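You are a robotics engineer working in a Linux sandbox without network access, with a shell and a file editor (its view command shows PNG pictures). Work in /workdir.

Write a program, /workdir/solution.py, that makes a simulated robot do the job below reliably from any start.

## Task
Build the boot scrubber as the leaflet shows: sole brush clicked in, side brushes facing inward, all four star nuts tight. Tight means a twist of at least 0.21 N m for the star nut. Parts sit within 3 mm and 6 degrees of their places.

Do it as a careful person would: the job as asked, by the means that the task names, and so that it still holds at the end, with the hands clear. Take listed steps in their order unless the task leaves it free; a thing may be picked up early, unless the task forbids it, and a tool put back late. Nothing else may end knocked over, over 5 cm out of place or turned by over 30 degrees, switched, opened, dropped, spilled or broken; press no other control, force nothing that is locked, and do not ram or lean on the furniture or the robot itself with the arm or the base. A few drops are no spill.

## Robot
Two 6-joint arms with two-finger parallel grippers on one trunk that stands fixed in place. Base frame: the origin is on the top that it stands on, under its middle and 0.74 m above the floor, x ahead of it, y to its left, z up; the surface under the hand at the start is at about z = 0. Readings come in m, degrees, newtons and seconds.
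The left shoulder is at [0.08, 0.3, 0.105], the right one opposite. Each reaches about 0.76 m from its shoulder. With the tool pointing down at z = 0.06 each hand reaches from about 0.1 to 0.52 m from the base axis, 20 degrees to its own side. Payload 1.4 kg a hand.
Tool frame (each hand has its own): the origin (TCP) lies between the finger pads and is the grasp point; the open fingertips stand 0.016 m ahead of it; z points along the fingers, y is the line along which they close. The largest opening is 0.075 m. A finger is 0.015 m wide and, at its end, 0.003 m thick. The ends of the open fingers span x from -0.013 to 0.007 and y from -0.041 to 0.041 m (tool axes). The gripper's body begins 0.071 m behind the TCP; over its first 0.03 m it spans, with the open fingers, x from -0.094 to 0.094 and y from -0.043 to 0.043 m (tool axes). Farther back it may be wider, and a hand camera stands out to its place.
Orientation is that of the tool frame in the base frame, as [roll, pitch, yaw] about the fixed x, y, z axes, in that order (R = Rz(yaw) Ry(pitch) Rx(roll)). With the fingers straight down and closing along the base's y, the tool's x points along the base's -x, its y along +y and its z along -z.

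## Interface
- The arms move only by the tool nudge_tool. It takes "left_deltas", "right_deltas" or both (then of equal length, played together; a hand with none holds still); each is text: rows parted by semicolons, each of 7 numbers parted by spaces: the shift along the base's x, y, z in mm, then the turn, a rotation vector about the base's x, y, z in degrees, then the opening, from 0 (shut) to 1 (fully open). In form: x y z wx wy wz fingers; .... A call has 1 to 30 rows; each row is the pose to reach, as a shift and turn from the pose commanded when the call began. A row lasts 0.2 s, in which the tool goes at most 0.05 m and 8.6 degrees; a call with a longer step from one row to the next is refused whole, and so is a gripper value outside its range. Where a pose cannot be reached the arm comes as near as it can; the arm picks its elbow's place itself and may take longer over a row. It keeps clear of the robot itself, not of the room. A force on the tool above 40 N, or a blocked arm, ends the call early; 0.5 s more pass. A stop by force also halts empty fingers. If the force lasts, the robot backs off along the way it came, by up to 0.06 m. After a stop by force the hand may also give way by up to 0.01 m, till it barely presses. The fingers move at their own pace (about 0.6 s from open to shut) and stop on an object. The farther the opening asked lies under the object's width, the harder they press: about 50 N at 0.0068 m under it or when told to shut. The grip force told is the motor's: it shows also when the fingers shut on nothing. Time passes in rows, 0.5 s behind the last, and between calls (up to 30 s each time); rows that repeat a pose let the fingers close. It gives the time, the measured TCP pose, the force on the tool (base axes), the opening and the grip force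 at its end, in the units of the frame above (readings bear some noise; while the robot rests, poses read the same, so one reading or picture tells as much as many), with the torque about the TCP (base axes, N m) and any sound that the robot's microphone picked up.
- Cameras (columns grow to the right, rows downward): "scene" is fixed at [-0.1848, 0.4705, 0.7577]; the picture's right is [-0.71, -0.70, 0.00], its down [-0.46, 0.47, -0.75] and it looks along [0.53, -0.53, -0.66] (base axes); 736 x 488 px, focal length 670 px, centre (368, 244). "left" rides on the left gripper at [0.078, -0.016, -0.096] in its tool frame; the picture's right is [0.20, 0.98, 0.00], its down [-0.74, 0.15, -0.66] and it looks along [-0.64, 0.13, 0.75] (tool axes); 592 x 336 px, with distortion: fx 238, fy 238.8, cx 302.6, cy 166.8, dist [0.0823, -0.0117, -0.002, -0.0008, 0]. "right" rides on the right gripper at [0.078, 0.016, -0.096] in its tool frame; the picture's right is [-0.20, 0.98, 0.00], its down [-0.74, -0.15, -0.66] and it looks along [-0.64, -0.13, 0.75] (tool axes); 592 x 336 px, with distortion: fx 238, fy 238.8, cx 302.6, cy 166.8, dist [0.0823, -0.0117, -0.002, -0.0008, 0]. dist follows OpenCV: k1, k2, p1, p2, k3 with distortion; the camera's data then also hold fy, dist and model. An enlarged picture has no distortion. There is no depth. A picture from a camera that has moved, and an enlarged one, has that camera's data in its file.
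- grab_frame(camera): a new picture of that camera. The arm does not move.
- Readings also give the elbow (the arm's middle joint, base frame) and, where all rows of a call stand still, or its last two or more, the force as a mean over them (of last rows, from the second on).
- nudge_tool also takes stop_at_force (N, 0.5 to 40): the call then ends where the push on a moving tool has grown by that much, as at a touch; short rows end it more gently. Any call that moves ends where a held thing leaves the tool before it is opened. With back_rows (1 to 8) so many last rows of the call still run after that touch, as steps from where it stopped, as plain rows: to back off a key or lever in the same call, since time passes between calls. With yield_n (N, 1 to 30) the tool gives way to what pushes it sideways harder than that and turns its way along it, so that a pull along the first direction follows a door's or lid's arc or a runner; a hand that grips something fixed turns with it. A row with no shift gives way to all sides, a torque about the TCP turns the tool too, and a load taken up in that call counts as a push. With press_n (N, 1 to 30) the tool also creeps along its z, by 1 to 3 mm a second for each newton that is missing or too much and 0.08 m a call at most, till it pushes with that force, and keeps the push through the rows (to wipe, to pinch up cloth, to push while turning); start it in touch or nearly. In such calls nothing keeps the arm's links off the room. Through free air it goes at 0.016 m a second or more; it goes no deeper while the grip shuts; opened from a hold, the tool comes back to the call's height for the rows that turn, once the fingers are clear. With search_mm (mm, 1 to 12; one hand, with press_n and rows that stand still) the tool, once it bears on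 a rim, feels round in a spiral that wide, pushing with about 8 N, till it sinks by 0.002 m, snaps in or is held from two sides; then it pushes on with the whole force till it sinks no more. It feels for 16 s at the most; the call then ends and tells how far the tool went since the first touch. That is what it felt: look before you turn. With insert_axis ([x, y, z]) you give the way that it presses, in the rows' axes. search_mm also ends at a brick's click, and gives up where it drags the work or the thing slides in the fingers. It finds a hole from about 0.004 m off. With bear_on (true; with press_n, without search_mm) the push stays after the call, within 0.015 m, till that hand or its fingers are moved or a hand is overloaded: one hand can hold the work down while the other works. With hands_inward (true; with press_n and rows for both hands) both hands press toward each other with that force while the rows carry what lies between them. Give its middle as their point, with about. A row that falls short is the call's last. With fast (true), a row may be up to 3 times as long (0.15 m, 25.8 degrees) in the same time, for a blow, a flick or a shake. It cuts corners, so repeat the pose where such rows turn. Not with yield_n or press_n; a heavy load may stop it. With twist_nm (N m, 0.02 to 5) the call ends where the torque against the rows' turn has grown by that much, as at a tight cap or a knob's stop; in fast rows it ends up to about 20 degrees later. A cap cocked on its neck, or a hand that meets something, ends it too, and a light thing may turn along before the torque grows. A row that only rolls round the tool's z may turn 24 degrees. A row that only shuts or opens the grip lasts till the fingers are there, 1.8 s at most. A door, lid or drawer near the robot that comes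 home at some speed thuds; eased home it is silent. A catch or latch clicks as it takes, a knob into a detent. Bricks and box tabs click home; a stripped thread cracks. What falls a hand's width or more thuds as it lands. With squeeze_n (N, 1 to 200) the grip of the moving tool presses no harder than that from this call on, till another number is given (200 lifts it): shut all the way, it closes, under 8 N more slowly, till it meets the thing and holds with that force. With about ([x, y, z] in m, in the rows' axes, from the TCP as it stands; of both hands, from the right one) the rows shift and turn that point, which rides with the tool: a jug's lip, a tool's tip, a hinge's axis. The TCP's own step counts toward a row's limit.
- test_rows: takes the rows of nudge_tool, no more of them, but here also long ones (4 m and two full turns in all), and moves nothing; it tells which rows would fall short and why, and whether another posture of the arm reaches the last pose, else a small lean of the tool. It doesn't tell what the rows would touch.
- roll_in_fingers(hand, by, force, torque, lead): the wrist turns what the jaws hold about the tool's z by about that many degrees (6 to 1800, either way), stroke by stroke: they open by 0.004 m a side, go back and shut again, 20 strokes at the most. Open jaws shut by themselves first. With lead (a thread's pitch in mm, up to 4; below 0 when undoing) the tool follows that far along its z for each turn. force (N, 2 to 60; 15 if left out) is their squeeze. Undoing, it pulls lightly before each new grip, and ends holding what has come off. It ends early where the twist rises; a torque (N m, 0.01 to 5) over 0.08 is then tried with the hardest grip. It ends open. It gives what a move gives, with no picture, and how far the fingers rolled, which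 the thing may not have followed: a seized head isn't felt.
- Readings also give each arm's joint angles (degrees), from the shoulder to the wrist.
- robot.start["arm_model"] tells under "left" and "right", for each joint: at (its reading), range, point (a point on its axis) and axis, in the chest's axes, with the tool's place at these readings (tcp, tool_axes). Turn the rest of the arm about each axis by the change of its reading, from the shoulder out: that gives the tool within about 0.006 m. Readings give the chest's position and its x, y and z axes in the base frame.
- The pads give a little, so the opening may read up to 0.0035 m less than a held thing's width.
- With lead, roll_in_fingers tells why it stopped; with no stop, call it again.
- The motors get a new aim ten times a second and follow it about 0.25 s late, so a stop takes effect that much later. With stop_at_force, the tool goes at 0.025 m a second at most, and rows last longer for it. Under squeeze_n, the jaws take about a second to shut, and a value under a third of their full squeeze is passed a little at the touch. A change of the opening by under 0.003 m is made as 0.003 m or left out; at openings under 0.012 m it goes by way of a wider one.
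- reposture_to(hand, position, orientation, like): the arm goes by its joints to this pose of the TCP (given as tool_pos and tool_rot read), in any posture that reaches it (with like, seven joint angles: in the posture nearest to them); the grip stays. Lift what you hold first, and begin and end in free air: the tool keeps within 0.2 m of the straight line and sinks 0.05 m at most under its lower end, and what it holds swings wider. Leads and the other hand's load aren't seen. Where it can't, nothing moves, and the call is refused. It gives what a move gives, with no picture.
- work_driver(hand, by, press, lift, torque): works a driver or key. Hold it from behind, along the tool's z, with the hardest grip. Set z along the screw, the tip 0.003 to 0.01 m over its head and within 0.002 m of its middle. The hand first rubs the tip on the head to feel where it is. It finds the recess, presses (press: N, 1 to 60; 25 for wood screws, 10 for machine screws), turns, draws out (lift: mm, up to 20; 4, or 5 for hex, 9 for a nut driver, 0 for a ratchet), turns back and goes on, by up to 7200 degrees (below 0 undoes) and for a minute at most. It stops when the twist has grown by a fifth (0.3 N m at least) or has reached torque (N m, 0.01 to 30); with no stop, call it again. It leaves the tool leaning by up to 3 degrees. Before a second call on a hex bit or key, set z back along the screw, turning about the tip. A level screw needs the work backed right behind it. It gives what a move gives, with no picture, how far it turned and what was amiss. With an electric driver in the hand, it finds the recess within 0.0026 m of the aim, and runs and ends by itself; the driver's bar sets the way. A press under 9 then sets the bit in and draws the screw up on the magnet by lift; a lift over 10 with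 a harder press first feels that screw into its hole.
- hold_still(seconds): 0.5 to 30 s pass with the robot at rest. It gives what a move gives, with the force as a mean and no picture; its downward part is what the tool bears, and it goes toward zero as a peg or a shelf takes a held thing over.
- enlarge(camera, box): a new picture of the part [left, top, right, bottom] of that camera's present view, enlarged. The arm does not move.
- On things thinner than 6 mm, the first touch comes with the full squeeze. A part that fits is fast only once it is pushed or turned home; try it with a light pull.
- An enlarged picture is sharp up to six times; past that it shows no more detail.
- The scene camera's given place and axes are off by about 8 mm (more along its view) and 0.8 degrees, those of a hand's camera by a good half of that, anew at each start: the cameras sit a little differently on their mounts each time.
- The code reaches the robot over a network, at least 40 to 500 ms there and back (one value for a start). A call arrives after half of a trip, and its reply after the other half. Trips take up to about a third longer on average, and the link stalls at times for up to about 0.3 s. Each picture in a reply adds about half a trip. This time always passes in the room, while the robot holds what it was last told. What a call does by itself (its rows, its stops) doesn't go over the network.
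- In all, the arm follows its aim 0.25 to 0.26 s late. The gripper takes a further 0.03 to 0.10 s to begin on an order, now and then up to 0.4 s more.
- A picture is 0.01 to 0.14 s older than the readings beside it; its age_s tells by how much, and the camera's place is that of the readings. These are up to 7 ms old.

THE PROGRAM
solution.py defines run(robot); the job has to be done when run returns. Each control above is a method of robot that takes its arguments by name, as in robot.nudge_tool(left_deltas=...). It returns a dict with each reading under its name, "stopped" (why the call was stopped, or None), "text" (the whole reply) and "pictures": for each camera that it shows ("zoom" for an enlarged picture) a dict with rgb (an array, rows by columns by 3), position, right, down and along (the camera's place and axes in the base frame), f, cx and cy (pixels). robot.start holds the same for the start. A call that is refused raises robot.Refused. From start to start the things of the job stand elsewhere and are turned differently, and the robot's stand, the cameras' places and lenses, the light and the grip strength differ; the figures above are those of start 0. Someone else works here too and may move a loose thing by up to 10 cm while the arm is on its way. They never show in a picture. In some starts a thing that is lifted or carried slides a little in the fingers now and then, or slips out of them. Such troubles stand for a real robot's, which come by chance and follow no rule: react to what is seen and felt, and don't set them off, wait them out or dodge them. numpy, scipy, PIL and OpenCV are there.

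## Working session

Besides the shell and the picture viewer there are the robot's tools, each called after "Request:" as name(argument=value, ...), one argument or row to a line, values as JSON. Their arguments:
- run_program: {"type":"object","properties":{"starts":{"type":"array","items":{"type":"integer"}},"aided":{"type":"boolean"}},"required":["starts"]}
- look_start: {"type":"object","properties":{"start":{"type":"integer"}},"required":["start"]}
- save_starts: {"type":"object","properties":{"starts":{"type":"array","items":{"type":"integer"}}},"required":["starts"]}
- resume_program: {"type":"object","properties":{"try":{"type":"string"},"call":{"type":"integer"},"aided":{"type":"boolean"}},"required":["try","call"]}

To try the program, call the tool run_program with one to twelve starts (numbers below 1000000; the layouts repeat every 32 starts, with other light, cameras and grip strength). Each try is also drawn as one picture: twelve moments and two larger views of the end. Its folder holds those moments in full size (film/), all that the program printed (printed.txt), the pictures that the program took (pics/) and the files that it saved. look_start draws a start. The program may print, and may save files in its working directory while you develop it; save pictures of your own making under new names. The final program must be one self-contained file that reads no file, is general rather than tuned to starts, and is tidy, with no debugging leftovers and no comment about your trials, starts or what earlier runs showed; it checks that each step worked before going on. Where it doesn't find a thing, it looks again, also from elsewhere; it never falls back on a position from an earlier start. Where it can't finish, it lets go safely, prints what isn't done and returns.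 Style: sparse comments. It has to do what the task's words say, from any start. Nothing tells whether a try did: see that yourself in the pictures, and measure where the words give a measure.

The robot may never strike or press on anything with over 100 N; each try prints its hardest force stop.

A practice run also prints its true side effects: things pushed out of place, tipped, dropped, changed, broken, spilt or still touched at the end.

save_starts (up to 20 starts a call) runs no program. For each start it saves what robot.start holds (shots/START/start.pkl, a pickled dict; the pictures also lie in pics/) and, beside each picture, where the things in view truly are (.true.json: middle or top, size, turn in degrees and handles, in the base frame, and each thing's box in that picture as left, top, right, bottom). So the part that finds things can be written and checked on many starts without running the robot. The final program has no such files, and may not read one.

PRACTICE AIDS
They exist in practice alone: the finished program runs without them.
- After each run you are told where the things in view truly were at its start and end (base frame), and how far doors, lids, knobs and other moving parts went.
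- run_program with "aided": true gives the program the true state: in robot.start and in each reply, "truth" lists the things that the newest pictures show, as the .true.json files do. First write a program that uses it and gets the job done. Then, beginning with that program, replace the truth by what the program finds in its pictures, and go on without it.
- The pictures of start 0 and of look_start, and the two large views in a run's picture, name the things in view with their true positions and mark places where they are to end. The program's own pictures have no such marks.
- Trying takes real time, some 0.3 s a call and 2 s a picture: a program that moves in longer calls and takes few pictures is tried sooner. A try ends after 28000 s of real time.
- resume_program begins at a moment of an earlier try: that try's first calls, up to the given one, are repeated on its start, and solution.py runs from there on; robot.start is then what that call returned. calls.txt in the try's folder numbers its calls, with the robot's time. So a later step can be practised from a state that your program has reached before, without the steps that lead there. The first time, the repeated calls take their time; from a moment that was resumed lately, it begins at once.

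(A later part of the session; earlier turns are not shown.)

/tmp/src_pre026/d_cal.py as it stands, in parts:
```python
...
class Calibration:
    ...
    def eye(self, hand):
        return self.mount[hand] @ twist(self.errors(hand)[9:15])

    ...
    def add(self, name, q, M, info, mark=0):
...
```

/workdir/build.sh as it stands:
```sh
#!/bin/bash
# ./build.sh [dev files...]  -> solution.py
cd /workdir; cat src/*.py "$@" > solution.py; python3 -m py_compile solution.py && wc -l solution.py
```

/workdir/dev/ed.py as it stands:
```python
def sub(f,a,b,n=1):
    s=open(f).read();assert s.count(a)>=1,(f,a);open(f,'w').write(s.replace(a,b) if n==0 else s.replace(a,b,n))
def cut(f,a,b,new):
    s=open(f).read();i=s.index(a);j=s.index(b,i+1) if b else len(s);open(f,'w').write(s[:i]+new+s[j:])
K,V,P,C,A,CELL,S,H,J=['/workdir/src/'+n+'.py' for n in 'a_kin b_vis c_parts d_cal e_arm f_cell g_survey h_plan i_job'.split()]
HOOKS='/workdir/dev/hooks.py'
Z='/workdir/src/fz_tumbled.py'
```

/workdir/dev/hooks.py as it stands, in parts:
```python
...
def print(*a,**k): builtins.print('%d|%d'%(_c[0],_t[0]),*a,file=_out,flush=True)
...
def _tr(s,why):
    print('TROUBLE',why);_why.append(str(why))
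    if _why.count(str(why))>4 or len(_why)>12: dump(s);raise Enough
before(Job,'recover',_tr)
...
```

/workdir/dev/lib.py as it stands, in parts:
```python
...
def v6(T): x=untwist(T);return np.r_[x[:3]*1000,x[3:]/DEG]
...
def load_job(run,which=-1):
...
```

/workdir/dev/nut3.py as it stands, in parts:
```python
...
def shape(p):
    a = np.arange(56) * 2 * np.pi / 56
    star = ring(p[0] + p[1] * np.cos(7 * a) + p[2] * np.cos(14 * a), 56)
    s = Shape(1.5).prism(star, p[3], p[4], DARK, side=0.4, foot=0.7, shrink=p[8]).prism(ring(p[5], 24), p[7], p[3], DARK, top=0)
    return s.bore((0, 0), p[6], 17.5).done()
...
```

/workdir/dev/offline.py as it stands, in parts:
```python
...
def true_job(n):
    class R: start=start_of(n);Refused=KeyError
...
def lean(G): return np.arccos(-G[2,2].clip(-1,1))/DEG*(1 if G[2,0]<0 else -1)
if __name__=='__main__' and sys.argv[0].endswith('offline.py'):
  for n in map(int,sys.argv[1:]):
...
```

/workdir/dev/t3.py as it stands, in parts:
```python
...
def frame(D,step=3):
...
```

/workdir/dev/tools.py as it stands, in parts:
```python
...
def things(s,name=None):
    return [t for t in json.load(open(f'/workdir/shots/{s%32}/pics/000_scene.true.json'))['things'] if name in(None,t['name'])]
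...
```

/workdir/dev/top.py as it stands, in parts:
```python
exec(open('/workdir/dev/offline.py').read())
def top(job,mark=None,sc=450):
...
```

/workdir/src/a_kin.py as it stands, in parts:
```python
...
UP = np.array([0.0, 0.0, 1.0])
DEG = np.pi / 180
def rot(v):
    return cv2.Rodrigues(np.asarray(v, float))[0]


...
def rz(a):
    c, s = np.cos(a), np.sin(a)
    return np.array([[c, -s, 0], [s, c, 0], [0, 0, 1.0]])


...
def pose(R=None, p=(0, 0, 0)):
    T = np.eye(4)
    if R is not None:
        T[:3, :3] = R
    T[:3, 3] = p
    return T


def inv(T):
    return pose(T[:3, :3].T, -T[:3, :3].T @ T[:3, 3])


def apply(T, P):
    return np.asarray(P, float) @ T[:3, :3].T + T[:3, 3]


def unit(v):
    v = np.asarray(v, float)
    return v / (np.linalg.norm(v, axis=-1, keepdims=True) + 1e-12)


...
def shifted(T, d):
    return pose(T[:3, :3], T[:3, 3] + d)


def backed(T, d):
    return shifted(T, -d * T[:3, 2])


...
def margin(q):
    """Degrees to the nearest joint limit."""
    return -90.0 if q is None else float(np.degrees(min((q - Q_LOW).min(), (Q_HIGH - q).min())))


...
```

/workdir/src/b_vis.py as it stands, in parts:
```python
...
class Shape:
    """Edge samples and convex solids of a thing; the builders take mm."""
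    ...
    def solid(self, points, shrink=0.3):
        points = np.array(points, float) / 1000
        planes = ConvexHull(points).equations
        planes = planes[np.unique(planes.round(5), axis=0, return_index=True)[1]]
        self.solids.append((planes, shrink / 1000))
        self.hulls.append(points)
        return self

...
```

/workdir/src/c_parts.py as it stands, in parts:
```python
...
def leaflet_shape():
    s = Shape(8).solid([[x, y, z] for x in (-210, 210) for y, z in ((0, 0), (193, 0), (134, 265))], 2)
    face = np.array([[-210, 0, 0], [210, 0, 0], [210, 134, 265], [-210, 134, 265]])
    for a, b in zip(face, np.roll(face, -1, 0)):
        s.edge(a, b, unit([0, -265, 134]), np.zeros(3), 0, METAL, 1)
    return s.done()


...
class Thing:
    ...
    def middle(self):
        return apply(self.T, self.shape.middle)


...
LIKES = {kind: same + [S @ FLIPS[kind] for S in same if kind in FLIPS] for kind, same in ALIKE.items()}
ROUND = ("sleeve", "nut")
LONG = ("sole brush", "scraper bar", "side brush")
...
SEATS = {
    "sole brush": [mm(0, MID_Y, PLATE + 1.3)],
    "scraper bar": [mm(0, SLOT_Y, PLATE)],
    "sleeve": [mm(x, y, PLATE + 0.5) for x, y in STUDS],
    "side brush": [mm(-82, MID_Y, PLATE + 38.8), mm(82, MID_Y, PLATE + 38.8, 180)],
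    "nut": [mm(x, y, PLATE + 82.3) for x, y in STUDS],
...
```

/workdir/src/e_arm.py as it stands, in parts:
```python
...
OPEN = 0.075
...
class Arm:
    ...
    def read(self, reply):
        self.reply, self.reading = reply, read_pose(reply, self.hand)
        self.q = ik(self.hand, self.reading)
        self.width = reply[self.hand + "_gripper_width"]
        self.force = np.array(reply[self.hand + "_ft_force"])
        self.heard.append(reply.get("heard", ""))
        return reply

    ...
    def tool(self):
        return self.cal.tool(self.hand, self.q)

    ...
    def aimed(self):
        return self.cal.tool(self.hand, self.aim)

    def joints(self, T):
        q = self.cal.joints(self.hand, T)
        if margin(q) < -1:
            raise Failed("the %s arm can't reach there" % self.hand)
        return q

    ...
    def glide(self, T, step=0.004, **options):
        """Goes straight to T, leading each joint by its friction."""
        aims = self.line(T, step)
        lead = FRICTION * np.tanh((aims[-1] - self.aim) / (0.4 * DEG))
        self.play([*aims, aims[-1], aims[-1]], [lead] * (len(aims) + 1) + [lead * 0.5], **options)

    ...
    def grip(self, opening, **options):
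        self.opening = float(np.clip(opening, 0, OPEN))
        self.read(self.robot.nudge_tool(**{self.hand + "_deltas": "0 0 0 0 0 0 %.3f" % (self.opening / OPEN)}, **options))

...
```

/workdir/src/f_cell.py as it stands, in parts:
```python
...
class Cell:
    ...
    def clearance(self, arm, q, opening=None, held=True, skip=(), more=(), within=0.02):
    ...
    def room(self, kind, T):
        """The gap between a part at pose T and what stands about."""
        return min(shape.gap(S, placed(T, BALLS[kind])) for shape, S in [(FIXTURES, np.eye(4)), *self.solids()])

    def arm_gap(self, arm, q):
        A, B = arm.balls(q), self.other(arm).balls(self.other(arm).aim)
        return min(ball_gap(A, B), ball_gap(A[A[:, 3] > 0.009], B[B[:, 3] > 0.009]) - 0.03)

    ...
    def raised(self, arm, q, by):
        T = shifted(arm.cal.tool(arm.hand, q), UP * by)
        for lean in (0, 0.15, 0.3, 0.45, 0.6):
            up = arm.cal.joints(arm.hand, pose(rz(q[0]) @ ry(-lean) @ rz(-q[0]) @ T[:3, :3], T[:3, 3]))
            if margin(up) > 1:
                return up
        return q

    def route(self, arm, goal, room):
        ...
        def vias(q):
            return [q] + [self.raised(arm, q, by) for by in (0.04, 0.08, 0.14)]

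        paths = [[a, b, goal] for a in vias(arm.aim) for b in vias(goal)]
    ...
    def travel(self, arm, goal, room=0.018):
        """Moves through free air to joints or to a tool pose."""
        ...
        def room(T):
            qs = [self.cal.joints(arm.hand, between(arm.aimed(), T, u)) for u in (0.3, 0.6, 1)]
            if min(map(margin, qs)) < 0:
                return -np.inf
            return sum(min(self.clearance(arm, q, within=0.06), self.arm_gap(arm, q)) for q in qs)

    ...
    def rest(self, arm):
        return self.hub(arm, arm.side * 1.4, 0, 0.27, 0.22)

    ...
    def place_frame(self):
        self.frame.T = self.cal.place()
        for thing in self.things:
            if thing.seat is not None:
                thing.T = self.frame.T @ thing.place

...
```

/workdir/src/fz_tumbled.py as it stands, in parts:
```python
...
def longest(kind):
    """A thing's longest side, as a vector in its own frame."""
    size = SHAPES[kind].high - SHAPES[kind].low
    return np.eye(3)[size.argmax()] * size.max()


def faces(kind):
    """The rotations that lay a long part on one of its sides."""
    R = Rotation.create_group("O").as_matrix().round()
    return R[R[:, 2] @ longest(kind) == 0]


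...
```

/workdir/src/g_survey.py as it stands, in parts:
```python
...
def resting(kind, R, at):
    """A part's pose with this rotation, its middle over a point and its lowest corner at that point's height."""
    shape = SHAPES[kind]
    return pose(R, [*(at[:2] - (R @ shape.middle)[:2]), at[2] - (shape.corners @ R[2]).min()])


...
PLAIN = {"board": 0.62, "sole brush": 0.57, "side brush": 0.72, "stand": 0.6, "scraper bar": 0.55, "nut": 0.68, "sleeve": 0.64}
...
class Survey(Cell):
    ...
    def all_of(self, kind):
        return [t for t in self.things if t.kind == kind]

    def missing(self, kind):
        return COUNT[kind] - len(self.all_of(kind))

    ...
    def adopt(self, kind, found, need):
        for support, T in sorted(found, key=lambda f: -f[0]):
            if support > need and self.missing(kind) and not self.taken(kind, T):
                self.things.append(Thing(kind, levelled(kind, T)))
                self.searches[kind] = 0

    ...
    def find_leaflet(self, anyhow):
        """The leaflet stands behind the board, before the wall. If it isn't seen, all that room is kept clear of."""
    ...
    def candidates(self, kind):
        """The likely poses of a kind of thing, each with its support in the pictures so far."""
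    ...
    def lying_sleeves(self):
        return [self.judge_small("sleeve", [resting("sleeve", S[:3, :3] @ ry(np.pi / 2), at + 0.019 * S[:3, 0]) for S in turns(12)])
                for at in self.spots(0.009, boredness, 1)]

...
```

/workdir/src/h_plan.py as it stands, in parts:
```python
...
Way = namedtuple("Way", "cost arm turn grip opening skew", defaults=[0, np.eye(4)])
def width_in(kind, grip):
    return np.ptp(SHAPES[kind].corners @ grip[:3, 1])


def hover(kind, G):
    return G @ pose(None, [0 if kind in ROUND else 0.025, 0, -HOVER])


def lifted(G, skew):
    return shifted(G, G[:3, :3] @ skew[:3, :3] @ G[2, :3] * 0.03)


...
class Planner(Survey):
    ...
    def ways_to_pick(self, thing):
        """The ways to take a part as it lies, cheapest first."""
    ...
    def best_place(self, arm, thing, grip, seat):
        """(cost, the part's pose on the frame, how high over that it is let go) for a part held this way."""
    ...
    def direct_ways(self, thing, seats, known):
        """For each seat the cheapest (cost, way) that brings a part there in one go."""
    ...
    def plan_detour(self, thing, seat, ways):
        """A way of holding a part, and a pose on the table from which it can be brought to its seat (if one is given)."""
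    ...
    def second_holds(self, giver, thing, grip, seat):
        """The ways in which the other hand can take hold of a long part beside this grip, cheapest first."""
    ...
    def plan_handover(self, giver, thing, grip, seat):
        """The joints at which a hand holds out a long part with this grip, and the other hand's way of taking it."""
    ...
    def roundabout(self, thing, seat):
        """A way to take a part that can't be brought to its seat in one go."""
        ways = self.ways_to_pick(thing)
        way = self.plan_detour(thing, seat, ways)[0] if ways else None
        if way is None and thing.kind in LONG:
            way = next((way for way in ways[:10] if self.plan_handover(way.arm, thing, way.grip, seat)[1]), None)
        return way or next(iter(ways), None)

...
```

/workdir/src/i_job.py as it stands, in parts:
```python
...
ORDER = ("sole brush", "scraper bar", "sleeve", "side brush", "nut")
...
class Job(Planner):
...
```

View /workdir/shots/4/pics/000_scene.png

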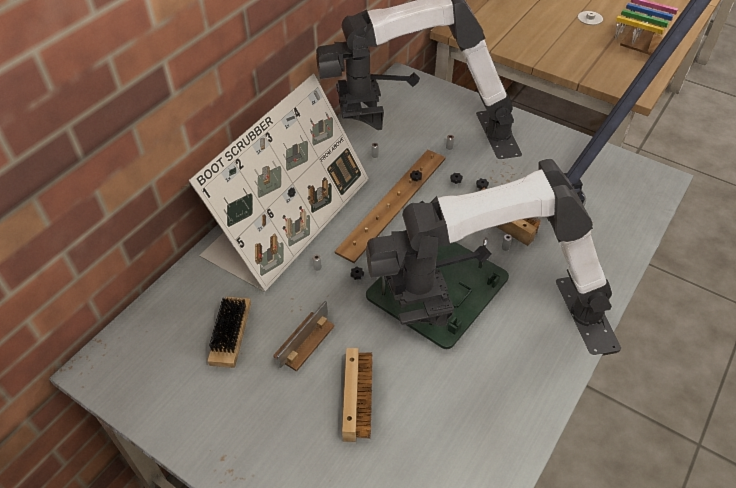

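```bash
cd /workdir && cat > dev/ho.py <<'EOF'
exec(open('/workdir/dev/offline.py').read().split("if __name__")[0])
rng=np.random.default_rng(int(sys.argv[1]))
for it in range(int(sys.argv[2])):
    n=int(rng.integers(32));kind=LONG[it%3]
    job=true_job(n)
    if not job.all_of(kind) or n==4: continue
    for k in ORDER[:ORDER.index(kind)]:
        for i,t in enumerate(job.all_of(k)): t.seat=i;t.place=SEATS[k][i]
    job.place_frame()
    thing=job.all_of(kind)[0];job.things.remove(thing)
    F=[R for R in faces(kind) if not any((pose(R)@S)[2,2]>.9 for S in LIKES[kind])]
    for _ in range(1000):
        u=rng.uniform();at=np.r_[(thing.middle()*u+job.frame.middle()*(1-u))[:2]+rng.normal(0,.04,2),0];R=F[rng.integers(len(F))]
        T=resting(kind,rz(rng.uniform(0,7))@R,at)
        if job.room(kind,T)>0.002: break
    thing.T=T;job.things.append(thing);t0=time.process_time()
    s='%d %s up=%s at %s:'%(n,kind,R[2].astype(int),(at[:2]*1000).round())
    seat=0;c,way=job.direct_ways(thing,[0],{})[0]
    if way: print(s,'DIRECT %.1f'%c,'%.0fs'%(time.process_time()-t0),flush=True);continue
    ways=job.ways_to_pick(thing);s+=' %d ways (%.0fs)'%(len(ways),time.process_time()-t0)
    way=job.roundabout(thing,0)
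    if way is None: print(s,'NONE',flush=True);continue
    s+=' pick %s %.1f lean %.0f (%.0fs)'%(way.arm.hand,way.cost,lean(thing.T@way.turn@way.grip),time.process_time()-t0)
    g=way.arm;g.aim=g.q=g.joints(lifted(thing.T@way.turn@way.grip@way.skew,way.skew));g.held=thing;g.in_hand=inv(way.grip);g.width=width_in(kind,way.grip)
    if job.plan_detour(thing,0,[Way(0,g,np.eye(4),way.grip)])[1] is not None: print(s,'DETOUR',flush=True);continue
    t1=time.process_time();q,w=job.plan_handover(g,thing,way.grip,0)
    if w is None: print(s,'NO HANDOVER',len(job.second_holds(g,thing,way.grip,0)),flush=True);continue
    r1=job.route(g,q,.018) or job.route(g,q,.006);g.aim=g.q=q;thing.T=g.tool()@g.in_hand;H=thing.T@w.turn@w.grip;a=w.arm
    qh=a.joints(hover(kind,H));r2=job.route(a,qh,.018) or job.route(a,qh,.006)
    a.aim=a.q=a.joints(H);a.held=thing;a.in_hand=inv(w.grip);a.width=width_in(kind,w.grip);g.held=None;gap=job.arm_gap(a,a.q);g.aim=g.q=g.joints(backed(g.tool(),.07));g.width+=.024
    r3=job.route(g,job.rest(g),.018) or job.route(g,job.rest(g),.006)
    print(s,'HAND cost %.1f %.0fs at %s leans %.0f %.0f margins %.0f %.0f gap %.0f routes %s onward %.1f off %.0f'%(w.cost,time.process_time()-t1,(H[:3,3]*1000).round(),lean(thing.T@way.grip),lean(H),margin(q),margin(a.q),gap*1000,[r and len(r) for r in(r1,r2,r3)],job.best_place(a,thing,w.grip,0)[0],w.grip[:3,3]@unit(longest(kind))*1000),flush=True)
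EOF
(timeout 550 python3 dev/ho.py 1 21 > /tmp/h1.txt 2>&1 & timeout 550 python3 dev/ho.py 2 21 > /tmp/h2.txt 2>&1; wait; cat /tmp/h1.txt /tmp/h2.txt)
```

```text
15 sole brush up=[-1  0  0] at [322. 186.]: 50 ways (1s) pick left 2.1 lean 0 (3s) HAND cost 6.2 2s at [ 453. -122.  117.] leans 55 59 margins 52 53 gap -8 routes [3, 1, 1] onward 0.9 off -40
24 scraper bar up=[ 0 -1  0] at [390. 203.]: 29 ways (0s) pick left 1.9 lean 10 (2s) HAND cost 6.6 2s at [ 404. -134.  115.] leans -59 33 margins 36 36 gap -0 routes [3, 1, 2] onward 0.6 off -40
7 side brush up=[1 0 0] at [236. 120.]: 64 ways (1s) pick left 4.6 lean 20 (4s) HAND cost 14.6 2s at [465.  69. 178.] leans -48 83 margins 27 32 gap -19 routes [2, 3, 1] onward inf off -40
0 sole brush up=[-1  0  0] at [278. 168.]: 58 ways (1s) pick left 2.1 lean 0 (3s) HAND cost 6.2 2s at [428.  15.  93.] leans 66 51 margins 51 68 gap -8 routes [2, 1, 1] onward 1.0 off -40
20 scraper bar up=[ 0 -1  0] at [405. 264.]: 7 ways (1s) pick left 3.8 lean 0 (3s) HAND cost 4.9 1s at [ 412. -136.  111.] leans -59 44 margins 36 54 gap -0 routes [4, 1, 1] onward 0.5 off -20
13 side brush up=[-1  0  0] at [194. 245.]: 19 ways (1s) pick left 2.2 lean 10 (3s) HAND cost 12.1 3s at [ 232. -109.  135.] leans 46 -59 margins 49 31 gap -5 routes [4, 2, 1] onward inf off -20
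23 sole brush up=[-1  0  0] at [298. 275.]: 18 ways (1s) pick left 3.2 lean 0 (3s) HAND cost 14.8 2s at [236. -95. 136.] leans 46 -57 margins 49 25 gap -4 routes [3, 2, 1] onward inf off 40
27 scraper bar up=[0 1 0] at [354.  57.]: 18 ways (1s) pick left 4.4 lean 10 (3s) HAND cost 5.5 2s at [446.  65.  86.] leans 33 68 margins 56 37 gap -0 routes [2, 1, 1] onward 1.0 off -20
5 side brush up=[1 0 0] at [243. 354.]: 47 ways (1s) pick left 1.8 lean 10 (3s) HAND cost 12.8 2s at [465.  63. 176.] leans -48 84 margins 27 37 gap -4 routes [2, 2, 1] onward inf off -40
8 sole brush up=[1 0 0] at [303. 403.]: 32 ways (0s) pick left 1.6 lean 10 (2s) HAND cost 6.1 2s at [473.  54. 173.] leans -48 84 margins 27 38 gap -4 routes [3, 4, 1] onward 1.3 off 40
23 scraper bar up=[0 1 0] at [371. 257.]: 29 ways (0s) pick left 1.9 lean 10 (2s) HAND cost 6.9 1s at [470. 111.  77.] leans 52 66 margins 53 43 gap -0 routes [3, 1, 1] onward 0.9 off -40
1 side brush up=[1 0 0] at [322. 249.]: 20 ways (0s) pick left 1.7 lean 10 (2s) HAND cost 12.8 2s at [465.  63. 176.] leans -48 84 margins 27 37 gap -4 routes [1, 2, 1] onward inf off -40
9 sole brush up=[1 0 0] at [239. 346.]: 10 ways (0s) pick left 2.7 lean -10 (2s) HAND cost 5.6 2s at [258.  82. 174.] leans -51 45 margins 19 25 gap -0 routes [2, 1, 2] onward 1.7 off 40
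15 scraper bar up=[ 0 -1  0] at [399. 195.]: 31 ways (0s) pick left 1.9 lean 10 (2s) HAND cost 6.8 2s at [431.   4. 104.] leans 66 40 margins 51 59 gap -0 routes [3, 1, 1] onward 0.8 off -40
10 side brush up=[-1  0  0] at [298. 273.]: 49 ways (0s) pick left 1.7 lean 10 (2s) HAND cost 5.5 2s at [ 232. -109.  135.] leans 46 -59 margins 49 31 gap -5 routes [3, 2, 1] onward 1.4 off -20
7 sole brush up=[1 0 0] at [219. 227.]: 14 ways (1s) pick left 2.7 lean -10 (3s) HAND cost 5.0 2s at [180. -42. 165.] leans 56 -64 margins 56 14 gap -0 routes [2, 2, 1] onward 1.1 off 40
26 scraper bar up=[0 1 0] at [375. 302.]: 24 ways (0s) pick left 1.9 lean 10 (2s) HAND cost 12.6 2s at [206. -25. 104.] leans 59 -33 margins 35 45 gap -0 routes [3, 1, 2] onward inf off 20
17 side brush up=[-1  0  0] at [247. 296.]: 14 ways (0s) pick left 2.3 lean 0 (2s) HAND cost 5.1 2s at [246.  64. 168.] leans -51 41 margins 19 26 gap -3 routes [3, 1, 2] onward 1.1 off 20
27 sole brush up=[-1  0  0] at [305. 159.]: 77 ways (1s) pick left 1.8 lean 10 (3s) HAND cost 7.9 2s at [258.   2. 180.] leans -49 54 margins 13 43 gap -4 routes [2, 1, 3] onward 3.1 off 40
29 scraper bar up=[ 0 -1  0] at [438. 474.]: 32 ways (1s) pick left 2.1 lean 10 (3s) HAND cost 12.6 2s at [272.  64.  96.] leans 37 -61 margins 40 35 gap -0 routes [3, 2, 1] onward inf off 20
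15 side brush up=[-1  0  0] at [300. 297.]: 60 ways (0s) pick left 1.7 lean 10 (2s) HAND cost 12.0 2s at [469.  54. 147.] leans -48 76 margins 27 47 gap -4 routes [2, 4, 1] onward inf off 20
26 sole brush up=[-1  0  0] at [259. 384.]: 21 ways (0s) pick left 2.1 lean 0 (2s) HAND cost 6.1 2s at [428.  15.  93.] leans 66 51 margins 51 68 gap -8 routes [3, 1, 1] onward 0.9 off -40
8 scraper bar up=[ 0 -1  0] at [395. 126.]: 18 ways (0s) pick left 2.4 lean 10 (2s) HAND cost 6.7 1s at [442.  62.  86.] leans 33 65 margins 56 31 gap -0 routes [3, 1, 1] onward 0.7 off -40
24 side brush up=[1 0 0] at [298. 246.]: 36 ways (0s) pick left 1.7 lean 10 (2s) HAND cost 12.8 1s at [262.  48. 175.] leans -18 68 margins 9 22 gap -4 routes [2, 1, 2] onward inf off -40
12 sole brush up=[1 0 0] at [163.  69.]: 101 ways (1s) pick right 1.8 lean 10 (4s) HAND cost 6.0 1s at [ 264. -121.  186.] leans -34 54 margins 13 29 gap -4 routes [2, 1, 2] onward 1.1 off 40
6 scraper bar up=[0 1 0] at [373. 188.]: 6 ways (0s) pick left 3.7 lean 10 (2s) HAND cost 5.5 2s at [486.  13. 121.] leans 56 74 margins 60 27 gap -0 routes [3, 1, 2] onward 1.6 off 20
31 side brush up=[-1  0  0] at [279. 197.]: 19 ways (0s) pick left 1.7 lean 10 (2s) HAND cost 5.2 3s at [312. -36. 162.] leans 49 -67 margins 48 18 gap -5 routes [3, 2, 1] onward 1.1 off -20
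18 sole brush up=[-1  0  0] at [231. 220.]: 44 ways (1s) pick left 1.7 lean 10 (3s) HAND cost 6.0 2s at [473.  54. 173.] leans -48 84 margins 27 38 gap -4 routes [2, 2, 1] onward 1.2 off 40
18 scraper bar up=[ 0 -1  0] at [294. 182.]: 30 ways (1s) pick left 3.1 lean 40 (3s) HAND cost 6.4 2s at [483.   2.  95.] leans 56 69 margins 60 30 gap 1 routes [2, 1, 1] onward 0.9 off 40
31 side brush up=[1 0 0] at [280. 303.]: 51 ways (0s) pick left 1.8 lean 10 (2s) HAND cost 6.6 2s at [465.  63. 176.] leans -48 84 margins 27 37 gap -4 routes [2, 2, 1] onward 1.8 off -40
5 sole brush up=[-1  0  0] at [205. 291.]: 4 ways (0s) pick left 4.3 lean -10 (2s) HAND cost 4.1 2s at [424.   3.  88.] leans 66 55 margins 51 64 gap -0 routes [4, 2, 1] onward 1.0 off -20
0 scraper bar up=[ 0 -1  0] at [281. 124.]: 66 ways (1s) pick left 1.9 lean 10 (3s) HAND cost 6.8 2s at [430. -41.  87.] leans 76 49 margins 49 59 gap -0 routes [3, 1, 1] onward 0.8 off -40
26 side brush up=[-1  0  0] at [293. 506.]: 54 ways (0s) pick left 1.7 lean 10 (2s) HAND cost 5.9 2s at [346. -37. 237.] leans -67 -66 margins 22 21 gap -1 routes [2, 4, 1] onward 0.5 off 40
24 sole brush up=[-1  0  0] at [230. 237.]: 64 ways (1s) pick left 2.2 lean 0 (3s) HAND cost 5.4 2s at [228.  49.  92.] leans 44 -69 margins 48 10 gap -1 routes [3, 4, 1] onward 1.2 off 40
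18 scraper bar up=[ 0 -1  0] at [433. 298.]: 19 ways (0s) pick left 2.0 lean 10 (2s) HAND cost 6.7 2s at [431.   4. 104.] leans 66 40 margins 51 59 gap -0 routes [3, 1, 1] onward 0.7 off -40
27 side brush up=[-1  0  0] at [249. 260.]: 67 ways (1s) pick left 1.8 lean 10 (3s) HAND cost 6.1 2s at [297.  95. 120.] leans -14 81 margins 18 36 gap -0 routes [2, 4, 1] onward 1.6 off 40
20 sole brush up=[ 0  0 -1] at [304. 211.]: 19 ways (0s) pick left 1.7 lean 10 (2s) HAND cost 4.8 5s at [529. 134. 119.] leans 88 -91 margins 19 22 gap -0 routes [3, None, 2] onward 1.1 off 40
15 scraper bar up=[ 0 -1  0] at [351. 256.]: 27 ways (0s) pick left 1.9 lean 10 (2s) HAND cost 6.8 2s at [431.   4. 104.] leans 66 40 margins 51 59 gap -0 routes [3, 1, 1] onward 0.8 off -40
15 side brush up=[-1  0  0] at [365. 238.]: 37 ways (0s) pick left 1.7 lean 10 (2s) HAND cost 12.0 2s at [469.  54. 147.] leans -48 76 margins 27 47 gap -4 routes [2, 4, 1] onward inf off 20
11 sole brush up=[ 0  0 -1] at [259.  63.]: 96 ways (1s) pick right 1.8 lean 10 (3s) HAND cost 4.8 2s at [349. 119. 151.] leans 89 -86 margins 29 20 gap -0 routes [2, 1, 2] onward 1.0 off 40
2 scraper bar up=[ 0 -1  0] at [369. 194.]: 7 ways (0s) pick left 4.8 lean 10 (3s) HAND cost 6.6 2s at [ 260. -120.   87.] leans 70 -38 margins 38 21 gap -0 routes [3, 2, 1] onward 0.9 off 40
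19 side brush up=[-1  0  0] at [250. 453.]: 54 ways (0s) pick left 1.7 lean 10 (2s) HAND cost 5.9 2s at [346. -37. 237.] leans -67 -66 margins 22 21 gap -1 routes [1, 4, 1] onward 0.5 off 40
```

```bash
cd /workdir && cat > /tmp/e3.py <<'EOF'
exec(open('/workdir/dev/ed.py').read())
sub(H,'''            way = next((way for way in ways[:10] if self.plan_handover(way.arm, thing, way.grip, seat)[1]), None)
''','''            costs = [way.cost + min([99] + [w.cost for w in self.second_holds(way.arm, thing, way.grip, seat)]) for way in ways[:16]]
            way = next((ways[k] for k in np.argsort(costs)[:6] if self.plan_handover(ways[k].arm, thing, ways[k].grip, seat)[1]), None)
''')
sub(CELL,'''            return [q] + [self.raised(arm, q, by) for by in (0.04, 0.08, 0.14)]
''','''            back = self.cal.joints(arm.hand, backed(self.cal.tool(arm.hand, q), 0.06))
            return [q] + [self.raised(arm, q, by) for by in (0.04, 0.08, 0.14)] + [back] * (margin(back) > 1)
''')
EOF
python3 /tmp/e3.py && cat > dev/reg2.py <<'EOF'
exec(open('/workdir/dev/lib.py').read())
for run in sys.argv[1:]:
    try: job=load_job(run,0)
    except Exception as e: print(run,'no state');continue
    known=[t for t in job.things if t.kind in ROUND];old=job.all_of('leaflet');t0=time.process_time()
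    job.things=[t for t in job.things if t.kind not in ROUND+('leaflet','wall')]
    r=job.find_leaflet(False);s='%s leaflet %s %s'%(run,r,r and old and np.round(v6(inv(old[0].T)@job.all_of('leaflet')[0].T)[[0,1,5]]))
    for kind in('nut','sleeve'):
        found=job.candidates(kind);job.adopt(kind,found,PLAIN[kind]);lying=job.lying_sleeves() if kind=='sleeve' and job.missing(kind) else [];s+=' | '+kind
        d=lambda T,t:np.linalg.norm((apply(T,t.shape.middle)-t.middle())[:2])
        for t in known:
            if t.kind==kind: s+=' %.2f%s'%(max([0]+[v for v,T in found+lying if d(T,t)<.012]),'~'*int(abs(t.T[2,2])<.95))
        s+=' false %.2f'%max([0]+[v for v,T in found+lying if min(d(T,t) for t in known)>.02])
    print(s,'%.0fs'%(time.process_time()-t0),flush=True)
EOF
R=$(ls -d runs/025* runs/023* | xargs -n1 basename); (timeout 570 python3 dev/reg2.py $(echo "$R" | sed -n '1~2p') > /tmp/r1.txt 2>&1 & timeout 570 python3 dev/reg2.py $(echo "$R" | sed -n '2~2p') > /tmp/r2.txt 2>&1; wait; cat /tmp/r1.txt /tmp/r2.txt); ls runs/025_start80
```

```text
023_start1 leaflet True [-0. -1.  0.] | nut 0.73 0.76 0.72 0.74 false 0.14 | sleeve 0.79 0.78 0.75 0.67 false 0.45 7s
023_start39 leaflet True [10.  0. -0.] | nut 0.75 0.72 false 0.71 | sleeve 0.77 0.71 0.71 0.68 false 0.61 7s
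023_start44 leaflet True [ 0. -2. -0.] | nut 0.72 0.74 0.76 0.70 false 0.19 | sleeve 0.77 0.75 0.78 0.71 false 0.55 7s
023_start54 leaflet True [-19.   0.   0.] | nut 0.77 0.74 0.77 0.72 false 0.20 | sleeve 0.81 0.78 0.74 0.73 false 0.53 6s
025_start64 leaflet True [ 2. -2. -0.] | nut 0.73 0.72 0.68 0.44~ false 0.27 | sleeve 0.72 0.73 0.71 0.66 false 0.44 7s
025_start72 leaflet True [-4. -4. -0.] | nut 0.74 0.74 0.70 0.68 false 0.37 | sleeve 0.75 0.74 0.72 0.68 false 0.46 6s
025_start79 leaflet True [-9. -0. -0.] | nut 0.73 0.72 0.73 0.43~ false 0.17 | sleeve 0.75 0.74 0.72 0.68 false 0.51 7s
025_start87 leaflet True [ 3. -6.  0.] | nut 0.77 0.75 0.71 0.72 false 0.26 | sleeve 0.74 0.73 0.71 0.69 false 0.41 7s
025_start93 leaflet True [1. 5. 2.] | nut 0.79 0.71 0.67 0.73 false 0.27 | sleeve 0.77 0.77 0.68 0.69 false 0.53 8s
023_start32 leaflet True [  0. -10.  -0.] | nut 0.73 0.74 0.73 false 0.43 | sleeve 0.73 0.73 0.70 0.70 false 0.35 7s
023_start40 leaflet True [-5.  0. -0.] | nut 0.74 0.72 0.75 0.76 false 0.15 | sleeve 0.77 0.72 0.71 0.73 false 0.33 8s
023_start51 leaflet True [-7.  1.  0.] | nut 0.77 0.75 0.74 0.70 false 0.16 | sleeve 0.76 0.77 0.74 0.76~ false 0.59 16s
023_start55 leaflet True [-0. -5.  1.] | nut 0.73 0.73 false 0.71 | sleeve 0.71 0.68 0.70 0.66 false 0.57 7s
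025_start71 leaflet True [-4.  4.  0.] | nut 0.74 0.70 0.69 0.45~ false 0.20 | sleeve 0.74 0.69 0.63 0.68 false 0.59 15s
025_start75 leaflet True [-15.   1.  -1.] | nut 0.73 0.75 0.75 0.48~ false 0.23 | sleeve 0.79 0.74 0.75 0.71 false 0.55 7s
025_start80 no state
025_start91 leaflet True [-3.  2.  1.] | nut 0.77 0.73 0.71 0.69 false 0.17 | sleeve 0.79 0.78 0.74 0.71 false 0.50 7s
025_start94 leaflet True [-0. -1. -0.] | nut 0.75 0.76 0.76 0.72 false 0.22 | sleeve 0.79 0.82 0.75 0.73~ false 0.54 19s
calls.txt
film
film.png
o
out.txt
pics
printed.txt
solution.py
```

```bash
cd /workdir && cat > /tmp/e4.py <<'EOF'
exec(open('/workdir/dev/ed.py').read())
sub(P,'''    s = Shape(8).solid([[x, y, z] for x in (-210, 210) for y, z in ((0, 0), (193, 0), (134, 265))], 2)
''','''    s = Shape(8).solid([[x, y, z] for x in (-220, 220) for y, z in ((0, 0), (193, 0), (134, 265))], 5)
''')
EOF
python3 /tmp/e4.py; cat > dev/y7.py <<'EOF'

# dev only: lets each kind of part fall once, to practise the recovery
_dropped=set();DROP=ORDER
def fumble(job,arm):
    kind=arm.held.kind;_dropped.add(kind);rng=np.random.default_rng(int(abs(job.frame.T[0,3])*1e3)//20+len(_dropped));mode=rng.integers(3) if kind in LONG else rng.integers(2)*2
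    T0=arm.tool()@arm.in_hand;mid=apply(T0,arm.held.shape.middle)
    for _ in range(3000):
        u=rng.uniform(0,1) if mode<2 else rng.uniform(.5,1);p=mid*(1-u)+job.frame.middle()*u;p[:2]+=rng.normal(0,.04,2);p[2]=rng.uniform(.07,.11) if mode<2 else rng.uniform(.1,.19)
        ax=T0[:3,:3]@unit(longest(kind));R=rz(rng.normal(0,.5))@rot(ax*(rng.choice([-1,1])*rng.uniform(55,75)*DEG if mode<2 else 0))@T0[:3,:3]
        q=job.cal.joints(arm.hand,pose(R,p-R@arm.held.shape.middle)@inv(arm.in_hand))
        if margin(q)>3 and job.clearance(arm,q,OPEN)>.012 and job.route(arm,q,.012) is not None: break
    else: return print('FUMBLE none')
    job.acting=arm,job.cal.tool(arm.hand,q);job.travel(arm,q,.012);print('FUMBLE',kind,'mode',mode,p*1000)
    arm.grip(OPEN);job.robot.hold_still(seconds=1);arm.grip(0);arm.glide(shifted(arm.aimed(),UP*.002))
_deliver=Job.deliver
def deliver(job,arm):
    if arm.held.kind in DROP and arm.held.kind not in _dropped: fumble(job,arm)
    return _deliver(job,arm)
Job.deliver=deliver
_why_limit=30
EOF
sed -i 's/or len(_why)>12:/or len(_why)>globals().get("_why_limit",12):/' dev/hooks.py && ./build.sh dev/hooks.py dev/y7.py
```

```text
2700 solution.py
```

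Request:
run_program(
  starts=[103,107,109,112,120,124],
)

```text
start 103: the program ran to its end; ended at 3017 s after 1293 calls; force stops 0; side effects: none; picture: runs/026_start103/film.png
truly, at the start (base frame, m): scrubber frame middle [0.227, -0.038, 0.058], turned 82.0 degrees; side brush middle [0.225, 0.384, 0.022], turned -154.0 degrees; side brush middle [0.378, -0.375, 0.022], turned 19.0 degrees; scraper bar middle [0.428, 0.325, 0.031], turned -92.0 degrees; spacer sleeve middle [0.407, -0.088, 0.019], turned -20.0 degrees; spacer sleeve middle [0.418, 0.076, 0.019], turned 75.0 degrees; spacer sleeve middle [0.556, -0.185, 0.019], turned -107.0 degrees; spacer sleeve middle [0.392, 0.192, 0.019], turned 104.0 degrees; sole brush middle [0.222, 0.204, 0.023], turned -84.0 degrees; star nut middle [0.538, 0.116, 0.009], turned -48.0 degrees; star nut middle [0.455, -0.127, 0.014], turned -87.0 degrees; star nut middle [0.669, -0.252, 0.009], turned -15.0 degrees; star nut middle [0.523, -0.282, 0.018], turned 25.0 degrees; slotted stand middle [0.428, 0.325, 0.013], turned -92.0 degrees; long peg board middle [0.5, -0.14, 0.01], turned -90.0 degrees; leaflet middle [0.684, 0.0, 0.133], turned -90.0 degrees
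truly, at the end (base frame, m): scrubber frame middle [0.227, -0.037, 0.058], turned 82.0 degrees; side brush middle [0.2, -0.117, 0.076], turned 82.0 degrees; side brush middle [0.223, 0.047, 0.076], turned -98.0 degrees; scraper bar middle [0.319, -0.051, 0.039], turned 82.0 degrees; spacer sleeve middle [0.287, 0.052, 0.035], turned -28.0 degrees; sole brush middle [0.212, -0.035, 0.039], turned 82.0 degrees; star nut middle [0.164, 0.068, 0.107], turned 149.0 degrees; star nut middle [0.26, -0.139, 0.107], turned 115.0 degrees; star nut middle [0.287, 0.051, 0.107], turned -10.0 degrees; star nut middle [0.137, -0.122, 0.107], turned 44.0 degrees; slotted stand middle [0.428, 0.325, 0.013], turned -93.0 degrees

start 107: the program ran to its end; ended at 1954 s after 864 calls; force stops 0; side effects: none; picture: runs/026_start107/film.png
truly, at the start (base frame, m): scrubber frame middle [0.249, -0.128, 0.058], turned 180.0 degrees; side brush middle [0.304, 0.368, 0.022], turned 19.0 degrees; side brush middle [0.383, -0.358, 0.022], turned 10.0 degrees; scraper bar middle [0.455, 0.213, 0.031], turned -105.0 degrees; spacer sleeve middle [0.517, 0.102, 0.019], turned 120.0 degrees; spacer sleeve middle [0.49, -0.228, 0.028], turned -106.0 degrees; spacer sleeve middle [0.405, -0.011, 0.019], turned -161.0 degrees; spacer sleeve middle [0.524, -0.305, 0.028], turned -174.0 degrees; sole brush middle [0.248, 0.096, 0.023], turned -153.0 degrees; star nut middle [0.458, -0.459, 0.009], turned 105.0 degrees; star nut middle [0.417, -0.132, 0.009], turned -171.0 degrees; star nut middle [0.237, -0.313, 0.009], turned -47.0 degrees; star nut middle [0.478, -0.409, 0.013], turned 5.0 degrees; slotted stand middle [0.455, 0.213, 0.013], turned -105.0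 degrees; long peg board middle [0.5, -0.19, 0.01], turned -90.0 degrees; leaflet middle [0.688, 0.045, 0.133], turned -91.0 degrees
truly, at the end (base frame, m): scrubber frame middle [0.249, -0.128, 0.058], turned 180.0 degrees; side brush middle [0.304, 0.368, 0.022], turned 19.0 degrees; side brush middle [0.383, -0.358, 0.022], turned 10.0 degrees; scraper bar middle [0.249, -0.035, 0.039], turned -1.0 degrees; spacer sleeve middle [-0.032, -0.156, 0.008], turned 85.0 degrees; spacer sleeve middle [0.346, -0.081, 0.035], turned -103.0 degrees; spacer sleeve middle [0.153, -0.08, 0.035], turned 170.0 degrees; spacer sleeve middle [0.344, -0.206, 0.035], turned -127.0 degrees; sole brush middle [0.249, -0.143, 0.039], turned 180.0 degrees; star nut middle [0.458, -0.459, 0.009], turned 105.0 degrees; star nut middle [0.417, -0.132, 0.009], turned -171.0 degrees; star nut middle [0.237, -0.313, 0.009], turned -47.0 degrees; star nut middle [0.478, -0.409, 0.013], turned 5.0 degrees; long peg board middle [0.5, -0.19, 0.01], turned -90.0 degrees; slotted stand middle [0.455, 0.214, 0.013], turned -105.0 degrees; leaflet middle [0.688, 0.045, 0.133], turned -91.0 degrees

start 109: the program ran to its end; ended at 1910 s after 995 calls; force stops 0; side effects: none; picture: runs/026_start109/film.png
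truly, at the start (base frame, m): scrubber frame middle [0.283, 0.073, 0.058], turned 177.0 degrees; side brush middle [0.171, 0.449, 0.022], turned -25.0 degrees; side brush middle [0.29, -0.117, 0.022], turned -88.0 degrees; scraper bar middle [0.487, 0.361, 0.031], turned -86.0 degrees; spacer sleeve middle [0.309, 0.265, 0.019], turned 125.0 degrees; spacer sleeve middle [0.475, 0.236, 0.019], turned 144.0 degrees; spacer sleeve middle [0.654, -0.183, 0.019], turned -159.0 degrees; spacer sleeve middle [0.346, -0.302, 0.019], turned -29.0 degrees; sole brush middle [0.345, 0.402, 0.023], turned -1.0 degrees; star nut middle [0.423, -0.19, 0.009], turned 158.0 degrees; star nut middle [0.282, -0.221, 0.009], turned 114.0 degrees; star nut middle [0.424, -0.13, 0.009], turned -85.0 degrees; star nut middle [0.487, -0.044, 0.018], turned 28.0 degrees; slotted stand middle [0.487, 0.361, 0.013], turned -86.0 degrees; long peg board middle [0.503, -0.044, 0.01], turned -90.0 degrees; leaflet middle [0.666, 0.103, 0.133], turned -87.0 degrees
truly, at the end (base frame, m): scrubber frame middle [0.283, 0.073, 0.058], turned 177.0 degrees; side brush middle [0.171, 0.449, 0.022], turned -25.0 degrees; side brush middle [0.29, -0.117, 0.022], turned -88.0 degrees; scraper bar middle [0.288, 0.166, 0.039], turned -3.0 degrees; spacer sleeve middle [0.275, 0.108, 0.081], turned 125.0 degrees; spacer sleeve middle [0.19, 0.126, 0.035], turned -165.0 degrees; spacer sleeve middle [0.183, 0.002, 0.035], turned -123.0 degrees; spacer sleeve middle [0.374, -0.009, 0.035], turned 35.0 degrees; sole brush middle [0.282, 0.058, 0.039], turned -3.0 degrees; star nut middle [0.423, -0.19, 0.009], turned 158.0 degrees; star nut middle [0.282, -0.221, 0.009], turned 114.0 degrees;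 star nut middle [0.424, -0.13, 0.009], turned -85.0 degrees; star nut middle [0.487, -0.044, 0.018], turned 28.0 degrees; long peg board middle [0.503, -0.044, 0.01], turned -90.0 degrees

start 112: the program ran to its end; ended at 1699 s after 776 calls; force stops 0; side effects: bs side1 is still touched; picture: runs/026_start112/film.png
truly, at the start (base frame, m): scrubber frame middle [0.271, -0.081, 0.058], turned 16.0 degrees; side brush middle [0.157, 0.155, 0.022], turned 83.0 degrees; side brush middle [0.297, -0.371, 0.022], turned 83.0 degrees; scraper bar middle [0.514, 0.175, 0.031], turned -105.0 degrees; spacer sleeve middle [0.382, 0.124, 0.019], turned 47.0 degrees; spacer sleeve middle [0.393, -0.269, 0.019], turned 117.0 degrees; spacer sleeve middle [0.417, -0.36, 0.019], turned -53.0 degrees; spacer sleeve middle [0.258, -0.275, 0.019], turned 115.0 degrees; sole brush middle [0.233, 0.339, 0.023], turned -93.0 degrees; star nut middle [0.273, -0.49, 0.009], turned 178.0 degrees; star nut middle [0.462, -0.518, 0.009], turned -99.0 degrees; star nut middle [0.339, -0.276, 0.009], turned 31.0 degrees; star nut middle [0.441, -0.271, 0.009], turned 173.0 degrees; long peg board middle [0.5, -0.24, 0.01], turned -90.0 degrees; slotted stand middle [0.514, 0.175, 0.013], turned -105.0 degrees; leaflet middle [0.671, -0.198, 0.133], turned -81.0 degrees
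truly, at the end (base frame, m): scrubber frame middle [0.271, -0.081, 0.058], turned 16.0 degrees; side brush middle [0.192, -0.057, 0.042], turned -174.0 degrees; side brush middle [0.189, -0.091, 0.09], turned 16.0 degrees; scraper bar middle [0.297, -0.171, 0.039], turned -164.0 degrees; spacer sleeve middle [0.192, -0.154, 0.035], turned 70.0 degrees; spacer sleeve middle [0.343, 0.019, 0.035], turned -16.0 degrees; spacer sleeve middle [0.376, -0.1, 0.035], turned 174.0 degrees; sole brush middle [0.267, -0.067, 0.039], turned -164.0 degrees; star nut middle [0.273, -0.49, 0.009], turned 178.0 degrees; star nut middle [0.462, -0.518, 0.009], turned -99.0 degrees; star nut middle [0.339, -0.276, 0.009], turned 31.0 degrees; star nut middle [0.441, -0.271, 0.009], turned 173.0 degrees; long peg board middle [0.499, -0.239, 0.01], turned -90.0 degrees; slotted stand middle [0.516, 0.173, 0.013], turned -104.0 degrees

start 120: the program ran to its end; ended at 1796 s after 802 calls; force stops 0; side effects: none; picture: runs/026_start120/film.png
truly, at the start (base frame, m): scrubber frame middle [0.311, 0.034, 0.058], turned -104.0 degrees; side brush middle [0.268, 0.391, 0.022], turned 79.0 degrees; side brush middle [0.316, -0.262, 0.022], turned -101.0 degrees; scraper bar middle [0.468, 0.285, 0.031], turned -92.0 degrees; spacer sleeve middle [0.511, 0.169, 0.019], turned 170.0 degrees; spacer sleeve middle [0.2, -0.142, 0.019], turned 74.0 degrees; spacer sleeve middle [0.532, 0.213, 0.019], turned 120.0 degrees; spacer sleeve middle [0.55, -0.004, 0.019], turned -117.0 degrees; sole brush middle [0.279, 0.258, 0.023], turned 98.0 degrees; star nut middle [0.384, -0.153, 0.009], turned 163.0 degrees; star nut middle [0.377, -0.444, 0.009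], turned 177.0 degrees; star nut middle [0.38, -0.353, 0.009], turned 76.0 degrees; star nut middle [0.614, -0.258, 0.009], turned -110.0 degrees; slotted stand middle [0.468, 0.285, 0.013], turned -92.0 degrees; long peg board middle [0.5, -0.14, 0.01], turned -90.0 degrees; leaflet middle [0.678, 0.039, 0.133], turned -90.0 degrees
truly, at the end (base frame, m): scrubber frame middle [0.311, 0.034, 0.058], turned -104.0 degrees; side brush middle [0.268, 0.391, 0.022], turned 79.0 degrees; side brush middle [0.316, -0.262, 0.022], turned -101.0 degrees; scraper bar middle [0.219, 0.056, 0.039], turned -104.0 degrees; spacer sleeve middle [0.337, 0.011, 0.07], turned -96.0 degrees; spacer sleeve middle [0.288, 0.139, 0.035], turned 111.0 degrees; spacer sleeve middle [0.408, 0.109, 0.035], turned 73.0 degrees; spacer sleeve middle [0.362, -0.077, 0.035], turned -102.0 degrees; sole brush middle [0.325, 0.031, 0.039], turned -104.0 degrees; star nut middle [0.384, -0.153, 0.009], turned 163.0 degrees; star nut middle [0.377, -0.444, 0.009], turned 177.0 degrees; star nut middle [0.38, -0.353, 0.009], turned 76.0 degrees; star nut middle [0.614, -0.258, 0.009], turned -110.0 degrees; long peg board middle [0.5, -0.14, 0.01], turned -90.0 degrees; leaflet middle [0.678, 0.039, 0.133], turned -90.0 degrees; slotted stand middle [0.467, 0.285, 0.013], turned -92.0 degrees

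start 124: the program ran to its end; ended at 2376 s after 1088 calls; force stops 0; side effects: none; picture: runs/026_start124/film.png
truly, at the start (base frame, m): scrubber frame middle [0.301, 0.048, 0.058], turned 2.0 degrees; side brush middle [0.22, 0.491, 0.022], turned 43.0 degrees; side brush middle [0.208, -0.201, 0.022], turned -149.0 degrees; scraper bar middle [0.523, 0.374, 0.031], turned -104.0 degrees; spacer sleeve middle [0.39, -0.095, 0.019], turned 101.0 degrees; spacer sleeve middle [0.544, 0.24, 0.019], turned -66.0 degrees; spacer sleeve middle [0.508, -0.153, 0.028], turned 108.0 degrees; spacer sleeve middle [0.535, 0.155, 0.019], turned 7.0 degrees; sole brush middle [0.319, 0.268, 0.023], turned -53.0 degrees; star nut middle [0.37, -0.199, 0.009], turned -126.0 degrees; star nut middle [0.493, 0.225, 0.009], turned 85.0 degrees; star nut middle [0.533, 0.088, 0.01], turned -46.0 degrees; star nut middle [0.344, -0.327, 0.009], turned -178.0 degrees; slotted stand middle [0.523, 0.374, 0.013], turned -104.0 degrees; long peg board middle [0.51, -0.084, 0.01], turned -85.0 degrees; leaflet middle [0.688, 0.076, 0.133], turned -88.0 degrees
truly, at the end (base frame, m): scrubber frame middle [0.3, 0.048, 0.058], turned 2.0 degrees; side brush middle [0.217, 0.059, 0.076], turned 2.0 degrees; side brush middle [0.383, 0.066, 0.076], turned -178.0 degrees; scraper bar middle [0.303, -0.045, 0.039], turned -178.0 degrees; spacer sleeve middle [0.398, 0.004, 0.035], turned 173.0 degrees; sole brush middle [0.3, 0.063, 0.039], turned -178.0 degrees; star nut middle [0.202, 0.121, 0.107], turned -91.0 degrees; star nut middle [0.394, 0.128, 0.107], turned 38.0 degrees; star nut middle [0.398, 0.004, 0.107], turned -66.0 degrees; star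 nut middle [0.206, -0.003, 0.107], turned 167.0 degrees
```

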